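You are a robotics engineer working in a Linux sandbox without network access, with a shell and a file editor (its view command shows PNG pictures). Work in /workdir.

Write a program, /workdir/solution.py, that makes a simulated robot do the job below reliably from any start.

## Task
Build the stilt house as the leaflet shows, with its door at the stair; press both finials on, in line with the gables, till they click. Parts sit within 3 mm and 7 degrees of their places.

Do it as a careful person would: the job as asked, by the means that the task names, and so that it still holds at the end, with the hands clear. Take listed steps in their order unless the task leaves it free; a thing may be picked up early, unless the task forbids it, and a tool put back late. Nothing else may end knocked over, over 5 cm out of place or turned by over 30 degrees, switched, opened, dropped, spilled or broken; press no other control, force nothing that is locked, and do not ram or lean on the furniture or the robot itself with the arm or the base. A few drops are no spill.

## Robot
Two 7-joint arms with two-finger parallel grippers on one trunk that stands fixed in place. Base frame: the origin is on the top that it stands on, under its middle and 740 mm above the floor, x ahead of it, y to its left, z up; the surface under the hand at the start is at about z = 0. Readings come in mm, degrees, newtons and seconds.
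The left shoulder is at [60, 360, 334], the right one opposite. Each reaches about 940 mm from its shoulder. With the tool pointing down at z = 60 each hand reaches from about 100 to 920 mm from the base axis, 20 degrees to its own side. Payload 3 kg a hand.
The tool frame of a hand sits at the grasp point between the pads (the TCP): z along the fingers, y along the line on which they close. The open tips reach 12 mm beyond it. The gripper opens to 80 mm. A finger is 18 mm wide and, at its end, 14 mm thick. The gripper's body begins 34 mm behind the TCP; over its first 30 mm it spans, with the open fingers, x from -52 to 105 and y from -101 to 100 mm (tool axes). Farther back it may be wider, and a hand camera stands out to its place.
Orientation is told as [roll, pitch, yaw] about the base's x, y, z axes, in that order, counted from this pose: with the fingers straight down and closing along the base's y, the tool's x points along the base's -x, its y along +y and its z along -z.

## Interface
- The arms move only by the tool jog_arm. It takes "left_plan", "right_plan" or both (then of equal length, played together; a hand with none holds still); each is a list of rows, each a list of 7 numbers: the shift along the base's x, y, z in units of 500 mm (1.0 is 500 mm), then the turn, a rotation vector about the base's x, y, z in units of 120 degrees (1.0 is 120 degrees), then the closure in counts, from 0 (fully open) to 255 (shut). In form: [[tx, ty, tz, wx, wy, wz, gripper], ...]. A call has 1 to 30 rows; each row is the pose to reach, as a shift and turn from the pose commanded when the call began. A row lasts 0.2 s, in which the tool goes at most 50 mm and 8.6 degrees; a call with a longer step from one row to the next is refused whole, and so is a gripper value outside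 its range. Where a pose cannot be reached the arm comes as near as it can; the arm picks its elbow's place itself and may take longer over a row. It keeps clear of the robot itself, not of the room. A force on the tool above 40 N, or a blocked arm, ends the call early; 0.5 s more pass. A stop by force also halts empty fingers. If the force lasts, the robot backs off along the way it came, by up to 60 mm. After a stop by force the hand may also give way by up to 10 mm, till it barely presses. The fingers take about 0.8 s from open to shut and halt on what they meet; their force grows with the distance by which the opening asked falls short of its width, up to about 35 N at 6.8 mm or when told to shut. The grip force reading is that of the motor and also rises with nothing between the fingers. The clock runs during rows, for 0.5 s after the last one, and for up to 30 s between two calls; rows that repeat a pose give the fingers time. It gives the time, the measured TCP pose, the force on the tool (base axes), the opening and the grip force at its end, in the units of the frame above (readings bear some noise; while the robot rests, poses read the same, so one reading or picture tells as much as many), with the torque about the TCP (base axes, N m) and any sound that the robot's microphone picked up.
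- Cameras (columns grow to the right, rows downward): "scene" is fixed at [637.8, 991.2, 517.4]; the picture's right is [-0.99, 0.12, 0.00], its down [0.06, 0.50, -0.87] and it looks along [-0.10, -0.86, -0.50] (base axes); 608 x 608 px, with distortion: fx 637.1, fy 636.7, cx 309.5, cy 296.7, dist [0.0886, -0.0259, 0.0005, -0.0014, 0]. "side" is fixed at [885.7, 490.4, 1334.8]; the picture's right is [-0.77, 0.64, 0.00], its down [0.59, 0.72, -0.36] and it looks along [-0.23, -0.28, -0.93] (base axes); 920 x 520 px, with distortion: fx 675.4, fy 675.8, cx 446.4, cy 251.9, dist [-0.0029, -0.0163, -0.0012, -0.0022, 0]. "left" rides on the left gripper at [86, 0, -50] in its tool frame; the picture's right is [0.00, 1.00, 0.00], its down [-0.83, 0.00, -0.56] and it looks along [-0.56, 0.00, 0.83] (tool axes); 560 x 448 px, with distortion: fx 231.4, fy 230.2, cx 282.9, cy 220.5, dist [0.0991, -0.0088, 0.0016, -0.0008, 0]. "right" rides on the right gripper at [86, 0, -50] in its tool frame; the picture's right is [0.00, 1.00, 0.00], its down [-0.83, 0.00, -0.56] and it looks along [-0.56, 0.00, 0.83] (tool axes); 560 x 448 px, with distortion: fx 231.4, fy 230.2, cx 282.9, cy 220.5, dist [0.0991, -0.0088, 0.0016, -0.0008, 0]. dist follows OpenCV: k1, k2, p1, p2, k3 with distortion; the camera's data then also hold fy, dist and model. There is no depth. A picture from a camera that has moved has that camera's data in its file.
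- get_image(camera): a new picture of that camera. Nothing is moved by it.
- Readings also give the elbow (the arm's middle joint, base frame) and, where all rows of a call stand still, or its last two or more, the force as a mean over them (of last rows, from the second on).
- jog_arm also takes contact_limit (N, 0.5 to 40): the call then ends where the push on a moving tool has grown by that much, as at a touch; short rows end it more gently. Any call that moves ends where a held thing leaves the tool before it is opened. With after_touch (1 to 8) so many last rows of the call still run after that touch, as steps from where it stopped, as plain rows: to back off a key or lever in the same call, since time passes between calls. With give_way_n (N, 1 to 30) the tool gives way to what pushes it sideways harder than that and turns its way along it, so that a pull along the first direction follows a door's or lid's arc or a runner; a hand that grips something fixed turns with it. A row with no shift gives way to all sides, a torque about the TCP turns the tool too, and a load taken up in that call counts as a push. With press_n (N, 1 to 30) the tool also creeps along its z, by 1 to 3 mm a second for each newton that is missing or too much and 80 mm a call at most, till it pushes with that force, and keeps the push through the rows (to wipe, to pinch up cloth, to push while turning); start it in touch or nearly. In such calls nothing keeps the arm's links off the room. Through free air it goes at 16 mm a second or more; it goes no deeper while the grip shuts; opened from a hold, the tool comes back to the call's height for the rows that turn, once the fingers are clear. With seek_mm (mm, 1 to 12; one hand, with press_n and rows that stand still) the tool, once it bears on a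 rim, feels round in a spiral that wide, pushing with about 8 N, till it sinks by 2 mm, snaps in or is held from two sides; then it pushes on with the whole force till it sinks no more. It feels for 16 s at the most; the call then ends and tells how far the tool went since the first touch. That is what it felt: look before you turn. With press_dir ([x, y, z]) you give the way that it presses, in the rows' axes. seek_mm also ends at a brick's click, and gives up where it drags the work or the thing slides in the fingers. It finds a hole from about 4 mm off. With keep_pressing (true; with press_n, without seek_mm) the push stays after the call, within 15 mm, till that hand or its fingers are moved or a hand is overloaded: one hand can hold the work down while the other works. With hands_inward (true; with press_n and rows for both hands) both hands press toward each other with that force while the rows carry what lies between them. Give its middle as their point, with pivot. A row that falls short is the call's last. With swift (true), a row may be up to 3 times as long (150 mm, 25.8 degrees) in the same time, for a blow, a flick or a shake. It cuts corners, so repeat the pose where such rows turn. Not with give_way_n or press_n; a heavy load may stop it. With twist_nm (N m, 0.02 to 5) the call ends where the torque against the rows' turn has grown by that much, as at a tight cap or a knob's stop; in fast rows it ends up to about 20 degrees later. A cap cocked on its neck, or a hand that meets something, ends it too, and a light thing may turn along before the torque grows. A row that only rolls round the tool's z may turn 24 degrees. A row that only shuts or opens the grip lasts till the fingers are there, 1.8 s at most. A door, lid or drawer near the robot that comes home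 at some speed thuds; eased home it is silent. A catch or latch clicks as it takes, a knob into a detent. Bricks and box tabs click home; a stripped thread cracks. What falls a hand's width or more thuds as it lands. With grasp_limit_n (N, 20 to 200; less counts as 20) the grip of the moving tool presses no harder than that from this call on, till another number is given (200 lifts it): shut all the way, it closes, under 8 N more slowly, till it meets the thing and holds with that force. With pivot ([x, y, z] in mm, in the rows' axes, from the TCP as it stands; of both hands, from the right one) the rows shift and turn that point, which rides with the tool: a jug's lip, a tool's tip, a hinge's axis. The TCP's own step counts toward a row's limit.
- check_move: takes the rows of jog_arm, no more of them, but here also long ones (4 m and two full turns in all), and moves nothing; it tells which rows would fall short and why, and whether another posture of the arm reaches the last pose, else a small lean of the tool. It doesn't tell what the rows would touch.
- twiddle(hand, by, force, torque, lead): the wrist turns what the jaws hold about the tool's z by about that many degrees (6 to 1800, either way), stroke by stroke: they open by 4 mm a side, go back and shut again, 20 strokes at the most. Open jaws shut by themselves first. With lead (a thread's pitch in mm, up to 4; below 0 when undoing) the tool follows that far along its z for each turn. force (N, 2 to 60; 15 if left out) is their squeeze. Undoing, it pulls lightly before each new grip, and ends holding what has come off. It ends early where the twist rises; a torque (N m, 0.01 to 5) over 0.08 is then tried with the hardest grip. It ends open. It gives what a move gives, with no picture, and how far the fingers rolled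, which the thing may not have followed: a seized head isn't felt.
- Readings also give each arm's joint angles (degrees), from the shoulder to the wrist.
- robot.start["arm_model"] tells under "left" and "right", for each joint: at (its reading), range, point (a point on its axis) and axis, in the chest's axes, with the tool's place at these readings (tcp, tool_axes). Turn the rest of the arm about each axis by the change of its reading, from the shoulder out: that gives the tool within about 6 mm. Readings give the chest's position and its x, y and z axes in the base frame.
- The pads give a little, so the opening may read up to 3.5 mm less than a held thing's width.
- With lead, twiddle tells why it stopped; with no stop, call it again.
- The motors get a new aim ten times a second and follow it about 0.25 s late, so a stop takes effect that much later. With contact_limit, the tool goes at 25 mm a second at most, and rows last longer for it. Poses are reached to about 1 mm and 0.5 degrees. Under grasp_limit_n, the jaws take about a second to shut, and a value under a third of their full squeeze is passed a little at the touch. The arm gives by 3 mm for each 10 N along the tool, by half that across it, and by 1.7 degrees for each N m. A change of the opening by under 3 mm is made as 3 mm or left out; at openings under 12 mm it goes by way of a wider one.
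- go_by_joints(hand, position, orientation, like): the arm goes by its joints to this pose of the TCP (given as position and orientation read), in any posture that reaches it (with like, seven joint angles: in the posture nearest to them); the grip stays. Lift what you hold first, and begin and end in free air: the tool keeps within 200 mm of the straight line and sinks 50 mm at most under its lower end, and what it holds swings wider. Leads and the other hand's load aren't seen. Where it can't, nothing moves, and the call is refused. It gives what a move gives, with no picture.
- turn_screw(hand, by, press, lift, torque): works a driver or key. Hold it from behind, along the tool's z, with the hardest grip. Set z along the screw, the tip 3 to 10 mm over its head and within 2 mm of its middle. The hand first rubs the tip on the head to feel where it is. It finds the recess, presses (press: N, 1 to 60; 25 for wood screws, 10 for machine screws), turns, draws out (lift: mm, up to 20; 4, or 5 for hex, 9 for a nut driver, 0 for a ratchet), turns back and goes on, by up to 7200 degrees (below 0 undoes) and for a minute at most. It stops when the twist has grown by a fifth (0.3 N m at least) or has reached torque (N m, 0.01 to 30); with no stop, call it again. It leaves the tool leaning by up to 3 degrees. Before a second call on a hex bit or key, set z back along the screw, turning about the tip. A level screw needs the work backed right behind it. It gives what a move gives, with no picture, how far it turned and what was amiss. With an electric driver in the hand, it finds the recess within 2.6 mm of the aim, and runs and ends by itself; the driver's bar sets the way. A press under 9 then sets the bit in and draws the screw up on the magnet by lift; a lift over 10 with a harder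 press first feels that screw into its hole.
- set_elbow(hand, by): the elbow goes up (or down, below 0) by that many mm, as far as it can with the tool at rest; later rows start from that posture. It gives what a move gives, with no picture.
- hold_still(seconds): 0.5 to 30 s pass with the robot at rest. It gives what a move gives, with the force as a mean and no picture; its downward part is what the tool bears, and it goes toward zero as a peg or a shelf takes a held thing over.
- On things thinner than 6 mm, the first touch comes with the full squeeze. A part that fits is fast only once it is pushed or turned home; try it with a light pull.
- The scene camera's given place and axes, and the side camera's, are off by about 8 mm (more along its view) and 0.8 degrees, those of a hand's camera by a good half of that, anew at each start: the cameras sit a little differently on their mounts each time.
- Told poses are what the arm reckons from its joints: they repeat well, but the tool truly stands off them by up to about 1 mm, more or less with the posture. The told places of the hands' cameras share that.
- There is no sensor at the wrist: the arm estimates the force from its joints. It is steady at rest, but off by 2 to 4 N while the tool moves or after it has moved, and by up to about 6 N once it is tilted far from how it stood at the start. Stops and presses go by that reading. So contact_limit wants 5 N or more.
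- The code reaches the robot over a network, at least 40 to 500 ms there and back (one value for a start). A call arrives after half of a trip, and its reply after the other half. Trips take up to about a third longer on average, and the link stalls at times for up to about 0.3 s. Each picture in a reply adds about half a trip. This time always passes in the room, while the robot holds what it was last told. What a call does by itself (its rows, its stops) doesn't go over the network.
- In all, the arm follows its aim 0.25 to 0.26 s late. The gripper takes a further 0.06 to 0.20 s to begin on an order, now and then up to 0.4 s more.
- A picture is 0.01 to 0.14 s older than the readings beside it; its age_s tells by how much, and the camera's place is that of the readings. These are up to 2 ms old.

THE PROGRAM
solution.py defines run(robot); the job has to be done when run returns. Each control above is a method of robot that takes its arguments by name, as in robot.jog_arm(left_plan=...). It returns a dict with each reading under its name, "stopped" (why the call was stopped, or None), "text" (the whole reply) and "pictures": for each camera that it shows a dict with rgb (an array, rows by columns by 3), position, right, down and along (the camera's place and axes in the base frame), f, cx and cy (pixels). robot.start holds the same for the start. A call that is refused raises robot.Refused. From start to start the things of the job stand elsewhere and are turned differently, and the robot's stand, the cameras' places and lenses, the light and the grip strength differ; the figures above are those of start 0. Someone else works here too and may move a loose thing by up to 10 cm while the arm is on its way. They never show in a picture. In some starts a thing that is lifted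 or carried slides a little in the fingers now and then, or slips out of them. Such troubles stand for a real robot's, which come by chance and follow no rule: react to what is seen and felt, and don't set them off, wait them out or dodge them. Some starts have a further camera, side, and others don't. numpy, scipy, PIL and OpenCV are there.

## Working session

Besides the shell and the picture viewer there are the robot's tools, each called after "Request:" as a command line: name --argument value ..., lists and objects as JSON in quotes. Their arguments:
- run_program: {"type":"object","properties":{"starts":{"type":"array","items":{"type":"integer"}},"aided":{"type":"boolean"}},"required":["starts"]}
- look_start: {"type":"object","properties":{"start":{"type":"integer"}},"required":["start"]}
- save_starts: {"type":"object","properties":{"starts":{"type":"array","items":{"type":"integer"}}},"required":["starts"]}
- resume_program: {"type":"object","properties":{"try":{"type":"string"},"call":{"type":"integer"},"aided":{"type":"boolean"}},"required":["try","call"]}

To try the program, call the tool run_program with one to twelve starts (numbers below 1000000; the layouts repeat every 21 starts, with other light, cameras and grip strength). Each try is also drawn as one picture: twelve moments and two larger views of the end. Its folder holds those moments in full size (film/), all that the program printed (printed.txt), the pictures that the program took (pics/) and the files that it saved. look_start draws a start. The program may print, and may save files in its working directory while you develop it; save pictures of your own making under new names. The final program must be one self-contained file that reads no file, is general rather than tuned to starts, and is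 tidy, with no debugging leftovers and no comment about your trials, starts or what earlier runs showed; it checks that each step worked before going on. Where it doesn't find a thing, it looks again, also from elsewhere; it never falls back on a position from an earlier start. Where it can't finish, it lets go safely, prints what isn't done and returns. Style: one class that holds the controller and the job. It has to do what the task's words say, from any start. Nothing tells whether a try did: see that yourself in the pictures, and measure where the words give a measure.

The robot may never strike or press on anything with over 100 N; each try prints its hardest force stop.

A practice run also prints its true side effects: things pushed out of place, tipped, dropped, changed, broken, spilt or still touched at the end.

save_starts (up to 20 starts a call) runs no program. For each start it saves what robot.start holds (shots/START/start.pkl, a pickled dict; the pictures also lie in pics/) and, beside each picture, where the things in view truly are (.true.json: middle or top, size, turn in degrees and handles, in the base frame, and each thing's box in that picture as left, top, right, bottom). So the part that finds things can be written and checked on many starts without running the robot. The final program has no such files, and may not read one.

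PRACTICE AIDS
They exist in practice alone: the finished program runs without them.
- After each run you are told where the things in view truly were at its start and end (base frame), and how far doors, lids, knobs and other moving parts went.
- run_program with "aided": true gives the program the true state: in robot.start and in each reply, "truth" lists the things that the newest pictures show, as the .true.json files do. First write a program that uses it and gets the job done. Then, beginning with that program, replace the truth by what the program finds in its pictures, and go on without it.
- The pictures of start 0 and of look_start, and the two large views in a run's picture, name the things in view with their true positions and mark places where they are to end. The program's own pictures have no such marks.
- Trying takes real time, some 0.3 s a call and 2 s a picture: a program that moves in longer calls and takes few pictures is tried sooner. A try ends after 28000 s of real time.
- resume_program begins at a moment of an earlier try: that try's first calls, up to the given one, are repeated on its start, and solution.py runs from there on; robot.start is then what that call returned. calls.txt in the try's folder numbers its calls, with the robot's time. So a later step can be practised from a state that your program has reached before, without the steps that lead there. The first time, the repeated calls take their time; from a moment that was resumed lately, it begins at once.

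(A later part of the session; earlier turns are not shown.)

View /workdir/v/a.png

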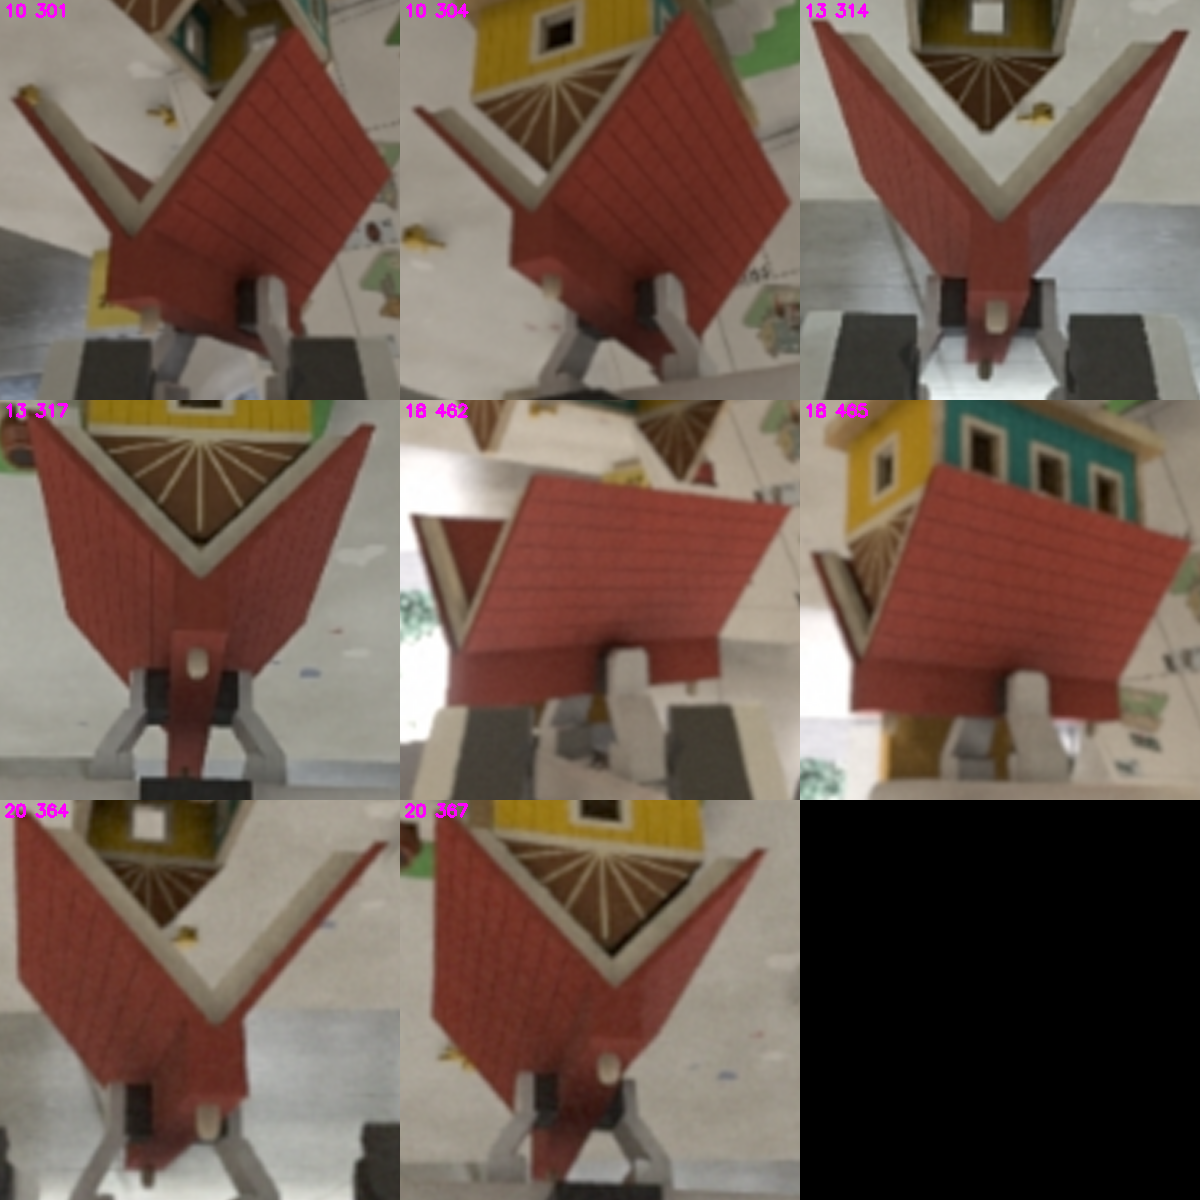

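```bash
cd /workdir && cat > /tmp/t3.py <<'E'
import sys; sys.path.insert(0,'/workdir/dev')
from rp import *
L=pickle.load(open('/tmp/loadset.pkl','rb'))
S0=pickle.load(open('/workdir/shots/0/start.pkl','rb'))
def load(e):
    R={0:(0,0,S0),**e['pics']}
    b,V,T=snap(R,e['sn']); return b,V,T[0]
ims=[];lab=[]
x0,x1,d=map(float,sys.argv[1:4])
for e in L:
    if e['kind']=='roof' and (e['run'][-2:],e['call']) in (('13',314),('18',462),('14',345),('10',301),('t6',350),('t6',319)):
        b,V,t=load(e); t.pose=e['final']; v=V[1]; v.play=0; 
        b.fit([v],[([t],b.spread(1,.5))])
        c=(inv(t.pose)@b.camera(V[1]))[:3,3]; sx=np.sign(c[0]); sy=-np.sign(c[1])
        P=lambda p: b.project(v,b.carry(inv(b.camera(v))@t.pose,np.array(p,float)))
        q=P([(sx*66,sy*35,18)])[0]; s=12; M=np.array([[s,0,200-s*q[0]],[0,s,200-s*q[1]]])
        im=cv2.warpAffine(v.image,M,(400,400),flags=cv2.INTER_CUBIC).clip(0,255); im=(255*(im/255)**0.7).astype(np.uint8)
        for x,dz,col in((71,0,(255,255,0)),(x1,0,(0,0,255)),(x1,d,(0,255,0)),(x0,d,(255,0,255))):
            ys=np.linspace(0,53.9*(1-dz/64.1),25)
            for u in P([(sx*x,sy*y,64.1*(1-y/53.9)-dz) for y in ys])@M[:,:2].T+M[:,2]: cv2.circle(im,(int(u[0]),int(u[1])),1,col,-1)
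        ims.append(im);lab.append(f"{e['run'][-2:]} {e['call']}")
mosaic(ims[:9],'/workdir/v/a.png',cols=3,labels=lab[:9])
E
python /tmp/t3.py 63 68 11
```

```text
(no output)
```

View /workdir/v/a.png

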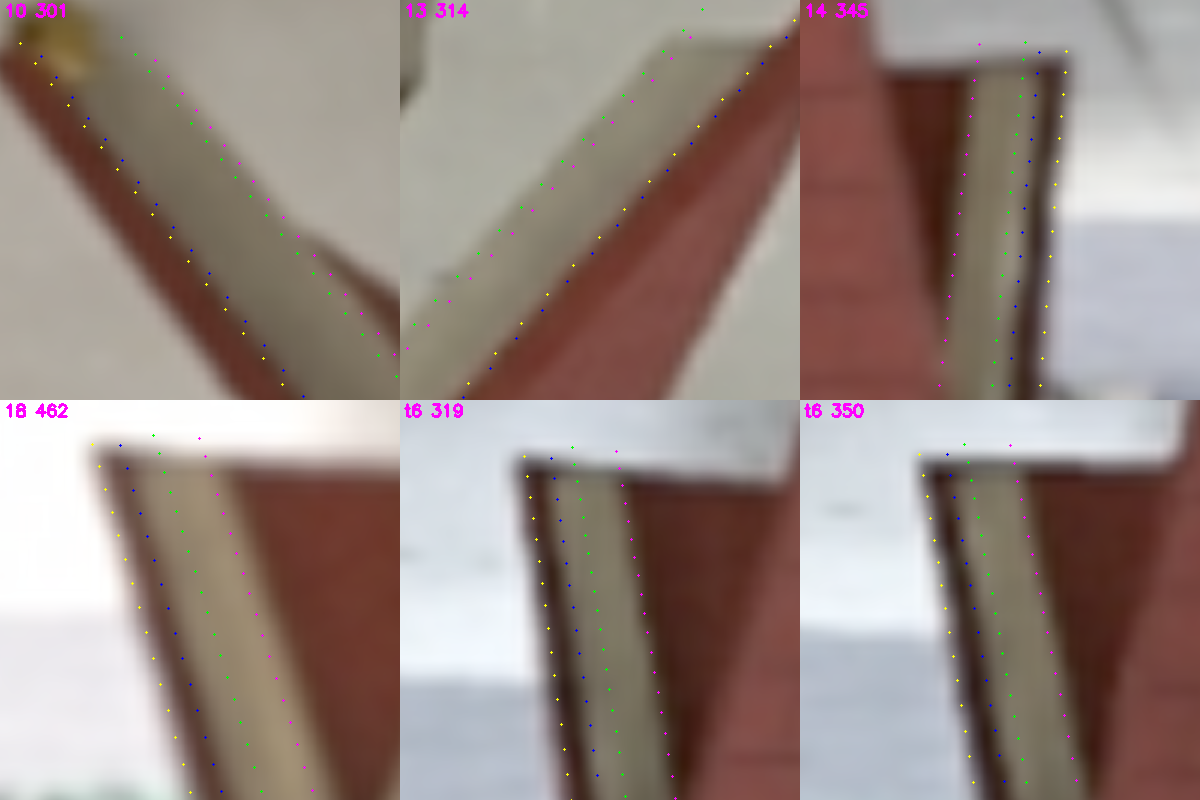

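```bash
cd /workdir && cat dev/fake.py dev/ff.sh dev/ed.py dev/build.sh; cat src/p3_arm*; ls runs/020_start20/cp*
```

```text
"""kinematic stand-in: plans the whole job on a saved layout without pictures"""
import sys; sys.path.insert(0,'/workdir/dev'); sys.path.insert(0,'/tmp')
from off import *
from scipy.spatial import ConvexHull
from scipy.spatial.transform import Rotation
import json,traceback
def layout(s):
    th={}
    for f in sum([glob.glob(f'/workdir/shots/{k}/pics/*.true.json') for k in (s+21,s)],[]):
        for t in json.load(open(f))['things']:
            key=[k for k in th if k[0]==t['name'] and norm(np.subtract(k[1],t['centre']))<10]
            th[key[0] if key else (t['name'],tuple(t['centre']))]=t
    b=B(NS(Refused=KeyError,start=pickle.load(open(f'/workdir/shots/{s}/start.pkl','rb')))); b.things=[true_thing(b,t) for t in th.values()]
    for h,a in b.arms.items(): b.make_view(a,b.robot.start['pictures'][h])
    b.table=ConvexHull([b.middle(t)[:2] for t in b.things if t.kind!='leaflet']).equations
    for r in b.RACKS: b.add_rack(r)
    if not any(t.kind=='leaflet' for t in b.things): b.things.append(b.make_thing('leaflet',b.pose(*({10:((230,62,0),(0,0,4))}.get(s) or ((225,50,0),(0,0,0))))))
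    b.board=b.of_kind('board')[0]
    return b
def faked(b,log):
    b.rowcount=0
    def jog(arm,poses,**k):
        b.rowcount+=len(poses)+3
        st=b.follow(arm,poses)
        if st is None: log.append(f'!reach {arm.name}'); return False
        if poses: arm.tool,arm.joints=poses[-1],st[-1].joints
        arm.opening=80*(1-arm.closure/255) if arm.closure<255 else arm.width if arm.load else b.width
        if arm.load: arm.load.pose=arm.tool@arm.grasp
        g=b.gap_between(arm,b.other(arm))
        if g<5 and not b.passing: log.append(f'!arms {g:.0f}')
        if 'press_n' in k: b.clicked=True
        return True
    b.jog=jog
    def cp(arm,j): arm.joints=j; b.rowcount+=13; b.resets+=1; return True
    b.change_posture=cp; b.resets=0
    park=b.park; b.parks=0
    def pk(arm): b.parks+=1; park(arm)
    b.park=pk
    def look(arm): arm.view=b.changed(b.imagined_view(arm,b.other(arm)),tool=arm.tool); return arm.view
    b.look=look; b.fit=lambda *a,**k:None; b.merit=lambda *a,**k:0.9; b.search_about=lambda *a,**k:0.9; b.take_stock=lambda:None
    grip=b.grip; close=b.close_on
    def co(arm,t,g,poses): b.width=g.width; return close(arm,t,g,poses)
    b.close_on=co; ho=b.hand_over
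    def h(plan): log.append(f'PASS {plan.first.arm.name[0]} w{plan.first.grasp.width}>{plan.second.grasp.width} leans {b.lean(plan.giving.near.tool,(0,0,-1)):.0f}/{b.lean(plan.taking.near.tool,(0,0,-1)):.0f}'); b.passing=True; ho(plan); b.passing=False
    b.hand_over=h; b.passing=False
    def seek(t): log.append('SEEK'); t.pose=t.last; return []
    b.seek=seek; miss=b.miss
    def m(t): t.last=t.pose; miss(t)
    b.miss=m; b.check_things=lambda *a:None
    def g(t,p):
        grip(t,p); a,c=p.pick.low,p.place.low
        log.append(f"{t.kind[:4]} {p.arm.name[0]} {b.lean(a.tool,(0,0,-1)):.0f}/{b.lean(c.tool,(0,0,-1)):.0f} c{p.cost:.0f}"+''.join(f' g{x:.0f}' for x in [min(b.hand_gap(e.tool,e.opening,b.standing(t)) for e in(a,c))] if x<8))
    b.grip=g
    lower=b.lower
    def l(arm,goal,entry):
        if len(b.free_spots(arm.load))>=0: log[-1]+=' v%d/%d'%tuple(b.visible_edges(a.view,arm.load,b.things)[3].sum() for a in(arm,b.other(arm)))
        return lower(arm,goal,entry)
    b.lower=l
    pd=b.put_down
    def p(plan): pd(plan); log[-1]+=f' ASIDE'
    b.put_down=p
if __name__=='__main__':
    for s in map(int,sys.argv[1:]):
        b=layout(s); log=[]; faked(b,log); t0=time.time()
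        try: b.build(); b.clear_hands()
        except Exception as e: log.append('FAIL '+(str(e) if isinstance(e,RuntimeError) else traceback.format_exc()))
        print(s,f'{time.time()-t0:.0f}s {b.rowcount*.2:.0f}s r{b.resets} p{b.parks}','; '.join(l for l in log if not (l[:6] in('stil r','gabl r','floo l','roof l','wind r','door r') and ' g' not in l and '/0 ' not in l[-6:]+' ' and 'ASIDE' not in l)),flush=True)
#!/bin/bash
cd /workdir/dev; export OMP_NUM_THREADS=1 OPENBLAS_NUM_THREADS=1
echo ${@:-$(seq 0 20)} | tr ' ' '\n' | timeout 560 xargs -P2 -n1 python fake.py 2>&1 | sort -n
def sub(f,a,b):
    import glob
    f=glob.glob(f'/workdir/src/{f}*')[0] if '/' not in f else f
    s=open(f).read(); assert s.count(a)==1,(f,a,s.count(a)); open(f,'w').write(s.replace(a,b))
def method(f,name,new):
    """replaces a whole method (or deletes it)"""
    import glob,re
    f=glob.glob(f'/workdir/src/{f}*')[0]; s=open(f).read()
    m=re.search(r'(    @staticmethod\n)?    def '+name+r'\(.*?(?=\n    (def |@|# ---)|\n\ndef |\Z)',s,re.S); assert m,name
    new=new.strip('\n'); open(f,'w').write(s[:m.start()]+(new+'\n'+s[m.end():] if new else s[m.end()+1:]))
#!/bin/bash
# build.sh final | dev ["extra python" | file]
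cd /workdir
cat $(ls src/p*.py | LC_ALL=C sort) > solution.py
if [ "$1" != final ]; then cat dev/harness.py >> solution.py; if [ -f "$2" ]; then cat "$2" >> solution.py; else echo -e "$2" >> solution.py; fi; fi
python -c "import solution"
    # ------------------------------------------------------------------ the arms

    def make_arm(self, hand):
        start = self.robot.start
        model = start["arm_model"][hand]
        chest = self.pose(start["chest position"])
        chest[:3, :3] = np.transpose(start["chest axes"])
        home = self.pose(model["tcp"])
        home[:3, :3] = Rotation.from_matrix(np.transpose(model["tool_axes"])).as_matrix()
        return Record(name=hand, at=np.array(model["at"]), limits=np.array(model["range"]),
                      points=self.carry(chest, np.array(model["point"])), home=chest @ home,
                      axes=self.unit(np.array(model["axis"]) @ chest[:3, :3].T),
                      eye=np.eye(4), sightings=[], bias=np.zeros(3), white=None,
                      vain=[], view=None, closure=0, load=None, grasp=None, width=0)

    def note_readings(self, reply):
        for hand, arm in self.arms.items():
            arm.told = self.pose(reply[f"{hand}_position"])
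            arm.told[:3, :3] = Rotation.from_euler(
                "xyz", reply[f"{hand}_orientation"], degrees=True).as_matrix()
            arm.told = arm.told @ self.TOOL_DOWN
            arm.tool = self.moved(arm.told, arm.bias)
            arm.joints = np.array(reply[f"{hand}_joint angles"], float)
            arm.opening = reply[f"{hand}_gripper_width"]
            arm.force = np.array(reply[f"{hand}_wrist_force"], float)
            if arm.load:
                arm.load.pose = arm.tool @ arm.grasp

    def other(self, arm):
        return self.arms["left" if arm.name == "right" else "right"]

    @staticmethod
    def chain(arm, joints):
        """The tool's pose, and a point and the axis of each joint, at these angles."""
        turns = Rotation.from_rotvec(arm.axes * np.radians(joints - arm.at)[:, None]).as_matrix()
        link, points, axes = np.eye(4), np.empty((7, 3)), np.empty((7, 3))
        for k, turn in enumerate(turns):
            points[k] = link[:3, :3] @ arm.points[k] + link[:3, 3]
            axes[k] = link[:3, :3] @ arm.axes[k]
            link[:3, :3] = link[:3, :3] @ turn
            link[:3, 3] = points[k] - link[:3, :3] @ arm.points[k]
        return link @ arm.home, points, axes

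    def solve(self, arm, goal, joints, rounds=8):
        """Joint angles near the given ones that reach a pose, or None."""
        low, high = arm.limits[:, 0] + 2, arm.limits[:, 1] - 2
        for _ in range(rounds):
            tool, points, axes = self.chain(arm, joints)
            shift, turn = self.difference(tool, goal)
            if norm(shift) < 1 and norm(turn) < 0.5:
                return joints
            error = np.concatenate([shift / 300, np.radians(turn)])
            error *= min(1, 0.5 / norm(error))
            rates = np.hstack([np.cross(axes, tool[:3, 3] - points) / 300, axes]).T
            for _ in range(2):
                step = np.degrees(rates.T @ np.linalg.solve(rates @ rates.T + 1e-3 * np.eye(6),
                                                            error))
                stuck = ((joints <= low) & (step < 0)) | ((joints >= high) & (step > 0))
                if not stuck.any():
                    break
                rates[:, stuck] = 0
            joints = np.clip(joints + step, low, high)
        return None

    def posture_for(self, arm, goal):
        """Joint angles for a pose, found from the plain posture that faces it."""
        x, y, _ = goal[:3, 3] - 200 * goal[:3, 2] - arm.points[0]
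        joints = np.array([np.degrees(np.arctan2(y, x)) * arm.axes[0, 2], 10, 0, 125, 0, 45, 0])
        tool, _, axes = self.chain(arm, joints)
        twist = self.twist(tool, goal) * np.sign(axes[6, 2])
        middle = arm.limits[6].mean()
        joints[6] = np.clip((twist - middle + 180) % 360 - 180 + middle, *arm.limits[6])
        return self.solve(arm, goal, joints, rounds=25)

    @staticmethod
    def twist(start, end):
        """The part about the vertical of the turn between two poses."""
        turn = end[..., :2, :3] @ start[:2, :3].T
        return np.degrees(np.arctan2(turn[..., 1, 0] - turn[..., 0, 1], turn[..., 0, 0] + turn[..., 1, 1]))

    def link_balls(self, arm):
        """Rows of middle and radius that enclose the arm from its elbow to its flange."""
        tool, points, axes = self.chain(arm, arm.joints)
        elbow, wrist, flange = points[3], points[4], points[6]
        back = axes[4] * np.sign(axes[4] @ (elbow - wrist))
        balls = [(*points[2], 72), (*elbow, 75), (*wrist, 56)]
        balls += [(*(wrist + back * length), 60) for length in (90, 170, 250, 330)]
        balls += [(*(wrist + back * length + axes[5] * side), 52)
                  for length in (0, 80) for side in (-70, 70)]
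        balls += [(*(flange - tool[:3, 2] * length), 52) for length in (50, 105, 145)]
        return np.array(balls)

    def foot_balls(self):
        """Rows of middle and radius that enclose the columns under both shoulders."""
        return np.array([(x + ahead, y, z, radius) for x, y, _ in
                         (arm.points[0] for arm in self.arms.values())
                         for ahead, z, radius in ((-25, 20, 105), (0, 110, 70), (0, 190, 68),
                                                  (0, 260, 75), (0, 335, 125))])

    def arm_balls(self, arm):
        """Rows of middle and radius that enclose the arm with its hand and its load."""
        hand = np.array([(0, -70, -70, 52), (0, 0, -70, 58), (0, 70, -70, 52), (0, 0, -130, 90),
                         (85, 0, -55, 30), (0, -35, -10, 38), (0, 35, -10, 38)], float)
        if arm.load:
            hand = np.vstack([hand, [*self.carry(arm.grasp, arm.load.shape.middle),
                                     arm.load.shape.radius]])
        hand[:, :3] = self.carry(arm.tool, hand[:, :3])
        return np.vstack([self.link_balls(arm), hand])

    @staticmethod
    def hand_boxes(opening):
        """The hand in its tool frame as boxes by two corners; the first four are the fingers."""
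        half = opening / 2
        return np.array([[(-9.5, half, -10), (9.5, half + 15, 12)],
                         [(-9.5, -half - 15, -10), (9.5, -half, 12)],
                         [(-11, half, -36), (11, half + 26, -10)],
                         [(-11, -half - 26, -36), (11, -half, -10)],
                         [(-21, -102, -52), (21, 102, -34)],
                         [(-32, -104, -105), (32, 104, -52)],
                         [(-53, -18, -88), (-27, 18, -37)],
                         [(70, -16, -90), (107, 16, -43)],
                         [(30, -8, -100), (75, 8, -65)],
                         [(-47, -100, -155), (47, 100, -100)]], float)

runs/020_start20/cp_105.pkl
runs/020_start20/cp_131.pkl
runs/020_start20/cp_154.pkl
runs/020_start20/cp_175.pkl
runs/020_start20/cp_195.pkl
runs/020_start20/cp_215.pkl
runs/020_start20/cp_240.pkl
runs/020_start20/cp_253.pkl
runs/020_start20/cp_270.pkl
runs/020_start20/cp_281.pkl
runs/020_start20/cp_283.pkl
runs/020_start20/cp_285.pkl
runs/020_start20/cp_287.pkl
runs/020_start20/cp_289.pkl
runs/020_start20/cp_325.pkl
runs/020_start20/cp_34.pkl
runs/020_start20/cp_351.pkl
runs/020_start20/cp_373.pkl
runs/020_start20/cp_395.pkl
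runs/020_start20/cp_415.pkl
runs/020_start20/cp_443.pkl
runs/020_start20/cp_476.pkl
runs/020_start20/cp_57.pkl
runs/020_start20/cp_83.pkl
```

```bash
cd /workdir && cat >> dev/rp.py <<'E'
def from_cp(path):
    st=pickle.load(open(path,'rb')); start=dict(st['start']); b=from_state(st,start); b.robot.Refused=KeyError
    b.table=st['table']; b.missing=[NS(**dict(t,shape=b.shapes[t['kind']])) for t in st.get('missing',[])]
    pics=pickle.load(open('/workdir/shots/0/start.pkl','rb'))['pictures']
    for h,a in b.arms.items():
        keep=dict(vars(a)); a.sightings=[]; a.told=a.tool=b.pose(START0[h+'_position'])@b.TOOL_DOWN; v=b.make_view(a,pics[h]); vars(a).update(keep); a.view=v
        if not hasattr(a,'vain'): a.vain=[]
    b.seats=b.make_seats()
    for t in b.things:
        if isinstance(t.seat,int): t.seat=b.seats[t.seat]
    b.make_seats=lambda:b.seats
    return b
START0=pickle.load(open('/workdir/shots/0/start.pkl','rb'))
E
sed -i 's/def l(arm,goal,entry):/def l(arm,goal,entry,*a):/; s/return lower(arm,goal,entry)/return lower(arm,goal,entry,*a)/' dev/fake.py
python dev/calls.py 020_start20 278 298 | grep -v img
cat > /tmp/t4.py <<'E'
import sys; sys.path.insert(0,'/workdir/dev')
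from rp import *
import fake
b=from_cp('/workdir/runs/020_start20/cp_281.pkl'); log=[]; fake.faked(b,log)
seat=b.seats[9]; jar=b.of_kind('jar')[0]
for k in range(4):
    p=b.plan_pass(jar,b.goals(seat)); g,t=p.first.arm,p.second.arm
    b.travel(g,p.giving.near)
    print(p.giving.near.tool[:3,3],p.giving.near.tool[:3,2],p.taking.away.tool[:3,3],p.taking.away.tool[:3,2],p.taking.away.joints,'now',t.tool[:3,3],t.joints)
    goal=b.changed(t,tool=p.taking.away.tool,joints=p.taking.away.joints)
    print(b.gap(goal),b.gap(t),[bool(b.leg(goal,c,b.gap)) for c in b.porches(goal)],[bool(b.leg(t,c,b.gap)) for c in b.porches(t)],bool(b.route(t,p.taking.away)))
E
python /tmp/t4.py
```

```text
279 jog_ r 1  t437 [558.1 -56.  170.3] [ -0. -44.  70.] F [1.5 3.1 1.8] w41.0 g0  
280 jog_ l 20  t442 [611.1 149.5 289.4] [21. 64. 90.] F [ 1.1 -0.1 -1.2] w27.2 g32  
281 jog_ l 6  t444 [601.3  -3.5 329.2] [ 73.  80. 172.] F [ 0.2 -0.9 -1.9] w27.2 g32  
282 jog_ r 1  t446 [558.1 -56.  170.3] [ -0. -44.  70.] F [2.9 2.6 3.4] w41.0 g0  
283 jog_ l 2  t447 [600.4  -3.6 328. ] [ 73.  80. 172.] F [ 0.3 -0.9 -0.8] w27.2 g32  
284 jog_ r 1  t449 [558.1 -56.  170.3] [ -0. -44.  70.] F [2.9 2.8 3.2] w41.0 g0  
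285 jog_ l 2  t450 [601.6  -3.6 329. ] [ 73.  80. 172.] F [-0.1 -1.6 -2.1] w27.2 g32  
286 jog_ r 1  t452 [558.1 -56.  170.3] [ -0. -44.  70.] F [2.8 3.  3.3] w41.0 g0  
287 jog_ l 2  t453 [600.7  -4.6 329.1] [ 76.  81. 175.] F [-0.6 -1.4 -2.1] w27.2 g33  
288 jog_ r 1  t455 [558.1 -56.  170.3] [ -0. -44.  70.] F [2.9 2.8 3.3] w41.0 g0  
289 jog_ l 2  t456 [601.   -3.5 328.1] [ 73.  80. 172.] F [-1.2 -1.5 -1.4] w27.2 g32  
290 jog_ r 1  t458 [558.1 -56.  170.3] [ -0. -44.  70.] F [2.8 2.6 3.3] w41.0 g0  
291 go_b r 0  t461 [557.8 -55.7 170.6] [ -0. -44.  70.] F [1.1 1.9 2.1] w41.0 g0  
292 jog_ r 13  t464 [ 480.3 -441.9  319.9] [ 0. -0. -0.] F [-0.2  0.5  0. ] w41.0 g0  
293 jog_ l 19  t471 [480.3 440.2 319.5] [ 0.  0. -0.] F [ 1.  -0.8 -0.4] w27.2 g33  
294 jog_ l 20  t476 [569.8  16.9 330.1] [  17.  -14. -122.] F [ 0.6  0.2 -0.9] w27.2 g32  
295 jog_ l 8  t478 [600.8  -3.8 329.8] [  79.  -40. -153.] F [-1.3 -1.1 -1.4] w27.2 g32  
296 jog_ r 18  t482 [656.2 -99.2 345.5] [ -77.   49. -140.] F [2.6 2.3 4.3] w41.0 g0  
[600.59  -3.37 329.08] [ 0.16 -0.99 -0.05] [ 583.06 -113.25  334.91] [ 0.16  0.99 -0.05] [ -0.98   6.48   8.43 131.24  99.87  76.29 -23.97] now [557.96 -54.91 170.08] [  -9.6   19.9   42.   129.4   84.5   15.4 -123.1]
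25.0 25.0 [True, True, True, True, True, True, True, True, True, True, True, True] [True, False, False, True, False, False, False, False, False, False, False, False] False
[600.59  -3.37 329.08] [ 0.16 -0.99 -0.05] [ 583.06 -113.25  334.91] [ 0.16  0.99 -0.05] [ -0.98   6.48   8.43 131.24  99.87  76.29 -23.97] now [557.96 -54.91 170.08] [  -9.6   19.9   42.   129.4   84.5   15.4 -123.1]
25.0 25.0 [True, True, True, True, True, True, True, True, True, True, True, True] [True, False, False, True, False, False, False, False, False, False, False, False] False
[600.54  -3.49 329.84] [ 0.33 -0.93 -0.14] [656.46 -98.5  345.71] [-0.5   0.85 -0.14] [ -2.36  37.87  10.13  81.29  65.04 104.16  98.45] now [ 480. -440.  320.] [ -5.85 -20.03  -4.68 141.77  -1.89  58.22  -9.26]
25.0 25.0 [True, False, False, True, False, False, True, False, False, True, False, False] [True, True, True, True, True, True, True, True, True, True, True, True] True
[600.97  -3.37 329.5 ] [ 0.16 -0.99  0.04] [ 582.87 -113.25  325.78] [0.16 0.99 0.04] [ -1.71   9.31   8.36 131.54 102.84  80.81 -57.27] now [ 480. -440.  320.] [ -5.85 -20.03  -4.68 141.77  -1.89  58.22  -9.26]
25.0 25.0 [True, False, False, True, False, False, True, False, False, True, True, True] [True, True, True, True, True, True, True, True, True, True, True, True] True
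```

```bash
cd /workdir && cat > dev/lb.py <<'E'
"""bench for in-hand measuring"""
import sys; sys.path.insert(0,'/workdir/dev')
from rp import *
L=pickle.load(open('/tmp/loadset.pkl','rb'))
def load(e):
    b,V,T=snap({0:(0,0,START0),**e['pics']},e['sn'])
    for v in V: v.play=0.15 if v is V[0] else 1.0
    return b,V,T[0]
def get(run,call): return [e for e in L if e['run'].endswith(run) and e['call']==call][0]
E
cat > /tmp/t1.py <<'E'
import sys; sys.path.insert(0,'/workdir/dev')
from lb import *
b,V,t=load(get('start19',220)); arm=b.holder(t); p0=t.pose
ims=[];lab=[]
for k in range(4):
    t.pose=p0; t0=time.time()
    m=b.search_about(t,V,arm.tool,b.spread((10,3,14),(8,10,8),arm.tool),b.spread(2,3,arm.tool))
    m=b.search_about(t,V,arm.tool,b.spread((4,2,4),(4,4,4),arm.tool),b.spread(2,3,arm.tool))
    print(round(m,2),b.carry(inv(t.pose),arm.tool[:3,3]),b.difference(inv(arm.tool)@p0,inv(arm.tool)@t.pose),time.time()-t0)
    for v in V: ims.append(draw(b,v,[t],crop=[t]));lab.append(f"{m:.2f}")
mosaic(ims,'/workdir/v/a.png',cols=4,labels=lab)
E
python /tmp/t1.py
```

```text
0.37 [-0.68 -1.27 95.03] (array([-34.55,   3.49,  19.54]), array([ -2.57, -21.7 ,  -1.84])) 0.8019943237304688
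0.54 [ -4.46   0.55 101.42] (array([-53.02,  -1.1 ,  17.7 ]), array([  0.97, -33.93,   0.2 ])) 0.44328927993774414
0.29 [ 3.97 -0.04 69.64] (array([-4.82,  0.01,  0.62]), array([-0.24, -0.59,  1.74])) 0.4187953472137451
0.29 [ 3.97 -0.04 69.64] (array([-4.82,  0.01,  0.62]), array([-0.24, -0.59,  1.74])) 0.4398927688598633
```

View /workdir/v/a.png

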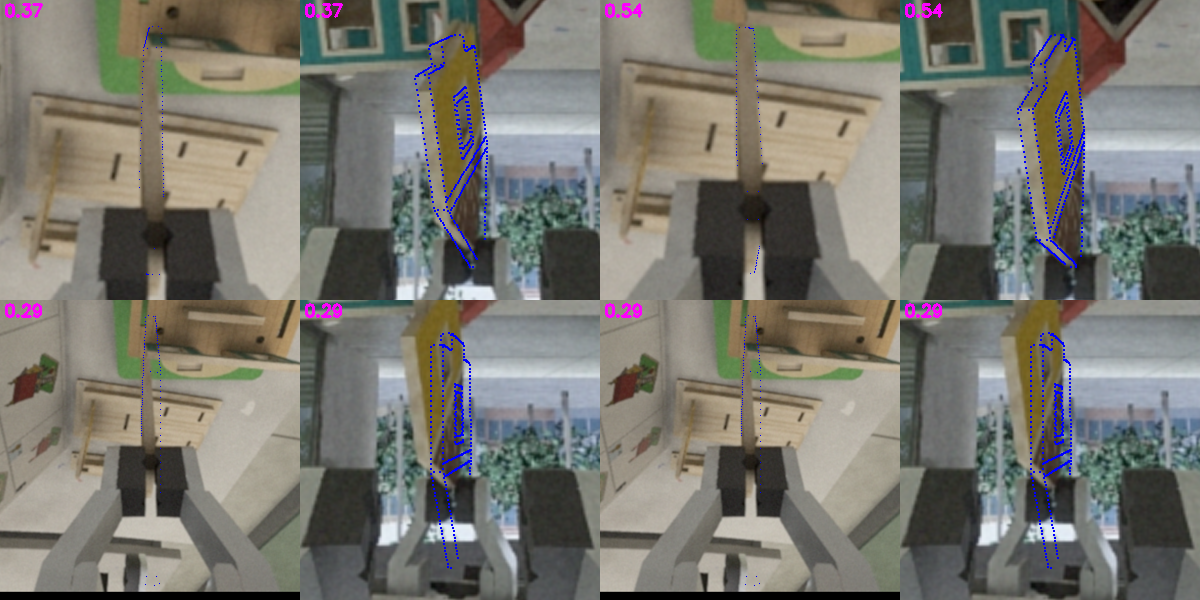

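```bash
cd /workdir && cp -r src /tmp/src_020 && python - <<'E'
import sys; sys.path.insert(0,'dev')
from ed import *
method('p6','search_about','''
    def shrunk(self, view, thing):
        """A fixed copy of a view with fewer pixels, if a thing is so near that it shows very large."""
        scale = min(1, norm(self.camera(view)[:3, 3] - self.middle(thing)) / 170)
        return self.changed(view, image=cv2.resize(view.image, None, fx=scale, fy=scale, interpolation=cv2.INTER_AREA),
                            focus=view.focus * scale, centre=(view.centre + 0.5) * scale - 0.5,
                            maps=view.maps if scale == 1 else None, play=0)

    def search_about(self, thing, views, pivot, spread, slack, count=900):
        """Moves a thing to where the views show it best, and tells its merit there.

        It is sought within a spread about a pivot's pose, and then fitted within the slack.
        """
        start, tried, views = thing.pose, [], [self.shrunk(view, thing) for view in views]
        poses = self.scattered(np.repeat(pivot[None], count, axis=0), spread) @ inv(pivot) @ start
        others = self.without(self.things, [thing])
        found = self.narrow_down(thing.shape, poses, views, others, spread * 9 / np.sqrt(count))
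        for bonus, pose in zip((1.2, 1, 1, 1), (start, *found)):
            thing.pose = pose
            self.fit([self.changed(view) for view in views], [([thing], slack)])
            merit = self.merit(thing, views)
            tried.append((bonus * merit, merit, thing.pose))
        _, merit, thing.pose = max(tried, key=lambda each: each[0])
        return merit
''')
sub('p91','''        load, start = arm.load, arm.load.pose
        slack = self.spread((1.5, 0.5, 1.5), (0.7, 2, 0.7), arm.tool)
        slide = self.spread((4, 0.3, 5), (0.5, 7, 0.5), arm.tool)
        merit = self.search_about(load, views, arm.tool, slide, slack)
        if merit < self.LEAST_MERIT:
            load.pose = start
''','''        load, start = arm.load, arm.load.pose
        slack = self.spread((1.5, 0.5, 1.5), (0.7, 2, 0.7), arm.tool)
        for shift, turn, count in ((5, 6, 1500), (14, 18, 6000)):
            slide = self.spread((shift, 0.3, shift), (0.5, turn, 0.5), arm.tool)
            merit = self.search_about(load, views, arm.tool, slide, slack, count)
            if merit > 0.6:
                break
        if merit < self.LEAST_MERIT:
            load.pose = start
''')
E
cat >> dev/lb.py <<'E'
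BAD={('020_start11',c) for c in(300,303,308,340,343)}|{('020_start18',c) for c in(292,297,303,309,430,435,441)}|{('020_start19',220),('020_start19',223),('020_start10',377)}
def trial(a):
    i,mode=a; e=L[i]; b,V,t=load(e); arm=b.holder(t); rng=np.random.default_rng(i); b.random=rng; true=e['final']; t.pose=true
    size=0
    if mode:
        size=rng.uniform(2,min(32,0.5*t.shape.radius)); an=rng.uniform(0,6.28); turn=rng.normal()*(6 if mode==1 else 15)
        t.pose=arm.tool@b.pose((size*np.cos(an),0,size*np.sin(an)),(0,turn,0))@inv(arm.tool)@true
    ms=[]; sa=b.search_about
    b.search_about=lambda *a,**k:(ms.append(sa(*a,**k)),ms[-1])[1]
    t0=time.process_time()
    try: b.measure_load(arm,V); err=norm(b.carry(t.pose,t.shape.corners)-b.carry(true,t.shape.corners),axis=1).max()
    except RuntimeError: err=-1
    if t.kind=='jar': err=norm((t.pose-true)[:3,3])
    return e['run'][-7:],e['call'],t.kind,len(V),size,max(ms),err,time.process_time()-t0
if __name__=='__main__':
    from multiprocessing import Pool
    step=int(sys.argv[1]); idx=[i for i,e in enumerate(L) if (e['run'],e['call']) not in BAD][::step]
    for mode in map(int,sys.argv[2:]):
        with Pool(2) as p: res=p.map(trial,[(i,mode) for i in idx],4)
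        print('mode',mode,'n',len(res),'wrong',sum(r[6]>2.5 for r in res),'cpu %.2f'%np.mean([r[7] for r in res]))
        for k in sorted({r[2] for r in res}):
            ok=[r[5] for r in res if r[2]==k and 0<=r[6]<=2.5]; bad=[r for r in res if r[2]==k and not 0<=r[6]<=2.5]
            print(' ',k,len(ok),np.percentile(ok,(0,10,50)).round(2) if ok else '','|',*[f'{r[0][-2:]}:{r[1]} s{r[4]:.0f} m{r[5]:.2f} e{r[6]:.0f};' for r in bad][:8],len(bad))
E
export OMP_NUM_THREADS=1 OPENBLAS_NUM_THREADS=1; SRC=/tmp/src_020 timeout 250 python dev/lb.py 2 0 1; timeout 320 python dev/lb.py 2 0 1
```

```text
mode 0 n 130 wrong 0 cpu 0.51
  door wall 9 [0.39 0.43 0.61] | 0
  finial 13 [0.56 0.58 0.69] | 0
  floor 9 [0.71 0.72 0.75] | 0
  gable 16 [0.48 0.5  0.7 ] | 0
  jar 9 [0.39 0.4  0.42] | 0
  roof 9 [0.61 0.64 0.66] | 0
  stair 9 [0.42 0.46 0.55] | 0
  stilt 47 [0.55 0.63 0.68] | 0
  window wall 9 [0.49 0.54 0.75] | 0
mode 1 n 130 wrong 49 cpu 0.51
  door wall 3 [0.49 0.53 0.69] | 10:189 s25 m0.24 e30; 13:191 s27 m0.38 e7; 18:195 s18 m0.35 e28; 19:201 s25 m0.28 e34; 20:189 s22 m0.42 e6; t6:193 s18 m0.46 e6; 6
  finial 12 [0.51 0.52 0.68] | 18:487 s11 m0.31 e13; 1
  floor 4 [0.7  0.71 0.73] | 11:153 s19 m0.40 e14; 13:150 s24 m0.29 e30; 19:155 s22 m0.48 e10; 20:148 s29 m0.38 e17; t6:148 s25 m0.24 e39; 5
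  gable 9 [0.49 0.53 0.68] | 10:232 s29 m0.43 e21; 11:239 s25 m0.51 e16; 13:238 s27 m0.62 e5; 14:270 s31 m0.27 e31; 18:217 s4 m0.65 e3; 20:234 s29 m0.31 e37; t6:234 s26 m0.32 e26; 7
  jar 6 [0.39 0.39 0.43] | 10:256 s6 m0.27 e6; 13:273 s13 m0.26 e13; 14:294 s3 m0.30 e6; 3
  roof 4 [0.56 0.57 0.63] | 10:304 s20 m0.29 e21; 13:317 s30 m0.34 e34; 14:345 s22 m0.35 e20; 18:465 s26 m0.24 e40; t6:350 s19 m0.34 e27; 5
  stair 1 [0.55 0.55 0.55] | 10:280 s17 m0.39 e4; 13:296 s18 m0.27 e25; 18:404 s20 m0.37 e37; 18:427 s19 m0.33 e21; 20:336 s19 m0.37 e8; 20:344 s13 m0.40 e3; t6:291 s14 m0.50 e5; t6:299 s9 m0.49 e3; 8
  stilt 40 [0.48 0.58 0.67] | 11:102 s17 m0.45 e5; 11:107 s3 m0.49 e3; 14:98 s16 m0.40 e11; 14:106 s15 m0.48 e4; 18:102 s6 m0.46 e5; 19:133 s17 m0.53 e5; t6:124 s9 m0.62 e3; 7
  window wall 2 [0.55 0.56 0.61] | 10:163 s24 m0.56 e3; 13:171 s30 m0.38 e8; 14:177 s21 m0.27 e27; 18:172 s31 m0.21 e46; 19:178 s31 m0.42 e34; 20:169 s27 m0.29 e42; t6:172 s30 m0.39 e31; 7
mode 0 n 130 wrong 0 cpu 0.57
  door wall 9 [0.39 0.42 0.61] | 0
  finial 13 [0.56 0.6  0.71] | 0
  floor 9 [0.71 0.73 0.78] | 0
  gable 16 [0.46 0.5  0.7 ] | 0
  jar 9 [0.46 0.46 0.51] | 0
  roof 9 [0.63 0.64 0.68] | 0
  stair 9 [0.44 0.48 0.59] | 0
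  stilt 47 [0.58 0.63 0.7 ] | 0
  window wall 9 [0.48 0.54 0.75] | 0
mode 1 n 130 wrong 18 cpu 0.73
  door wall 7 [0.52 0.59 0.7 ] | 14:202 s15 m0.50 e3; 19:201 s25 m0.45 e5; 2
  finial 13 [0.39 0.61 0.7 ] | 0
  floor 9 [0.7  0.72 0.78] | 0
  gable 13 [0.47 0.52 0.68] | t3:238 s17 m0.61 e3; 10:211 s6 m0.44 e5; t6:234 s26 m0.33 e26; 3
  jar 9 [0.38 0.41 0.47] | 0
  roof 8 [0.62 0.62 0.66] | t6:350 s19 m0.68 e3; 1
  stair 3 [0.48 0.5  0.55] | 10:280 s17 m0.42 e23; 14:319 s13 m0.45 e33; 18:427 s19 m0.41 e6; 20:336 s19 m0.39 e8; 20:344 s13 m0.46 e4; t6:291 s14 m0.54 e5; 6
  stilt 42 [0.59 0.63 0.69] | 10:79 s5 m0.60 e3; 10:100 s2 m0.48 e7; 14:128 s15 m0.38 e14; 19:55 s10 m0.53 e3; t6:124 s9 m0.65 e3; 5
  window wall 8 [0.47 0.53 0.77] | 19:178 s31 m0.59 e3; 1
```

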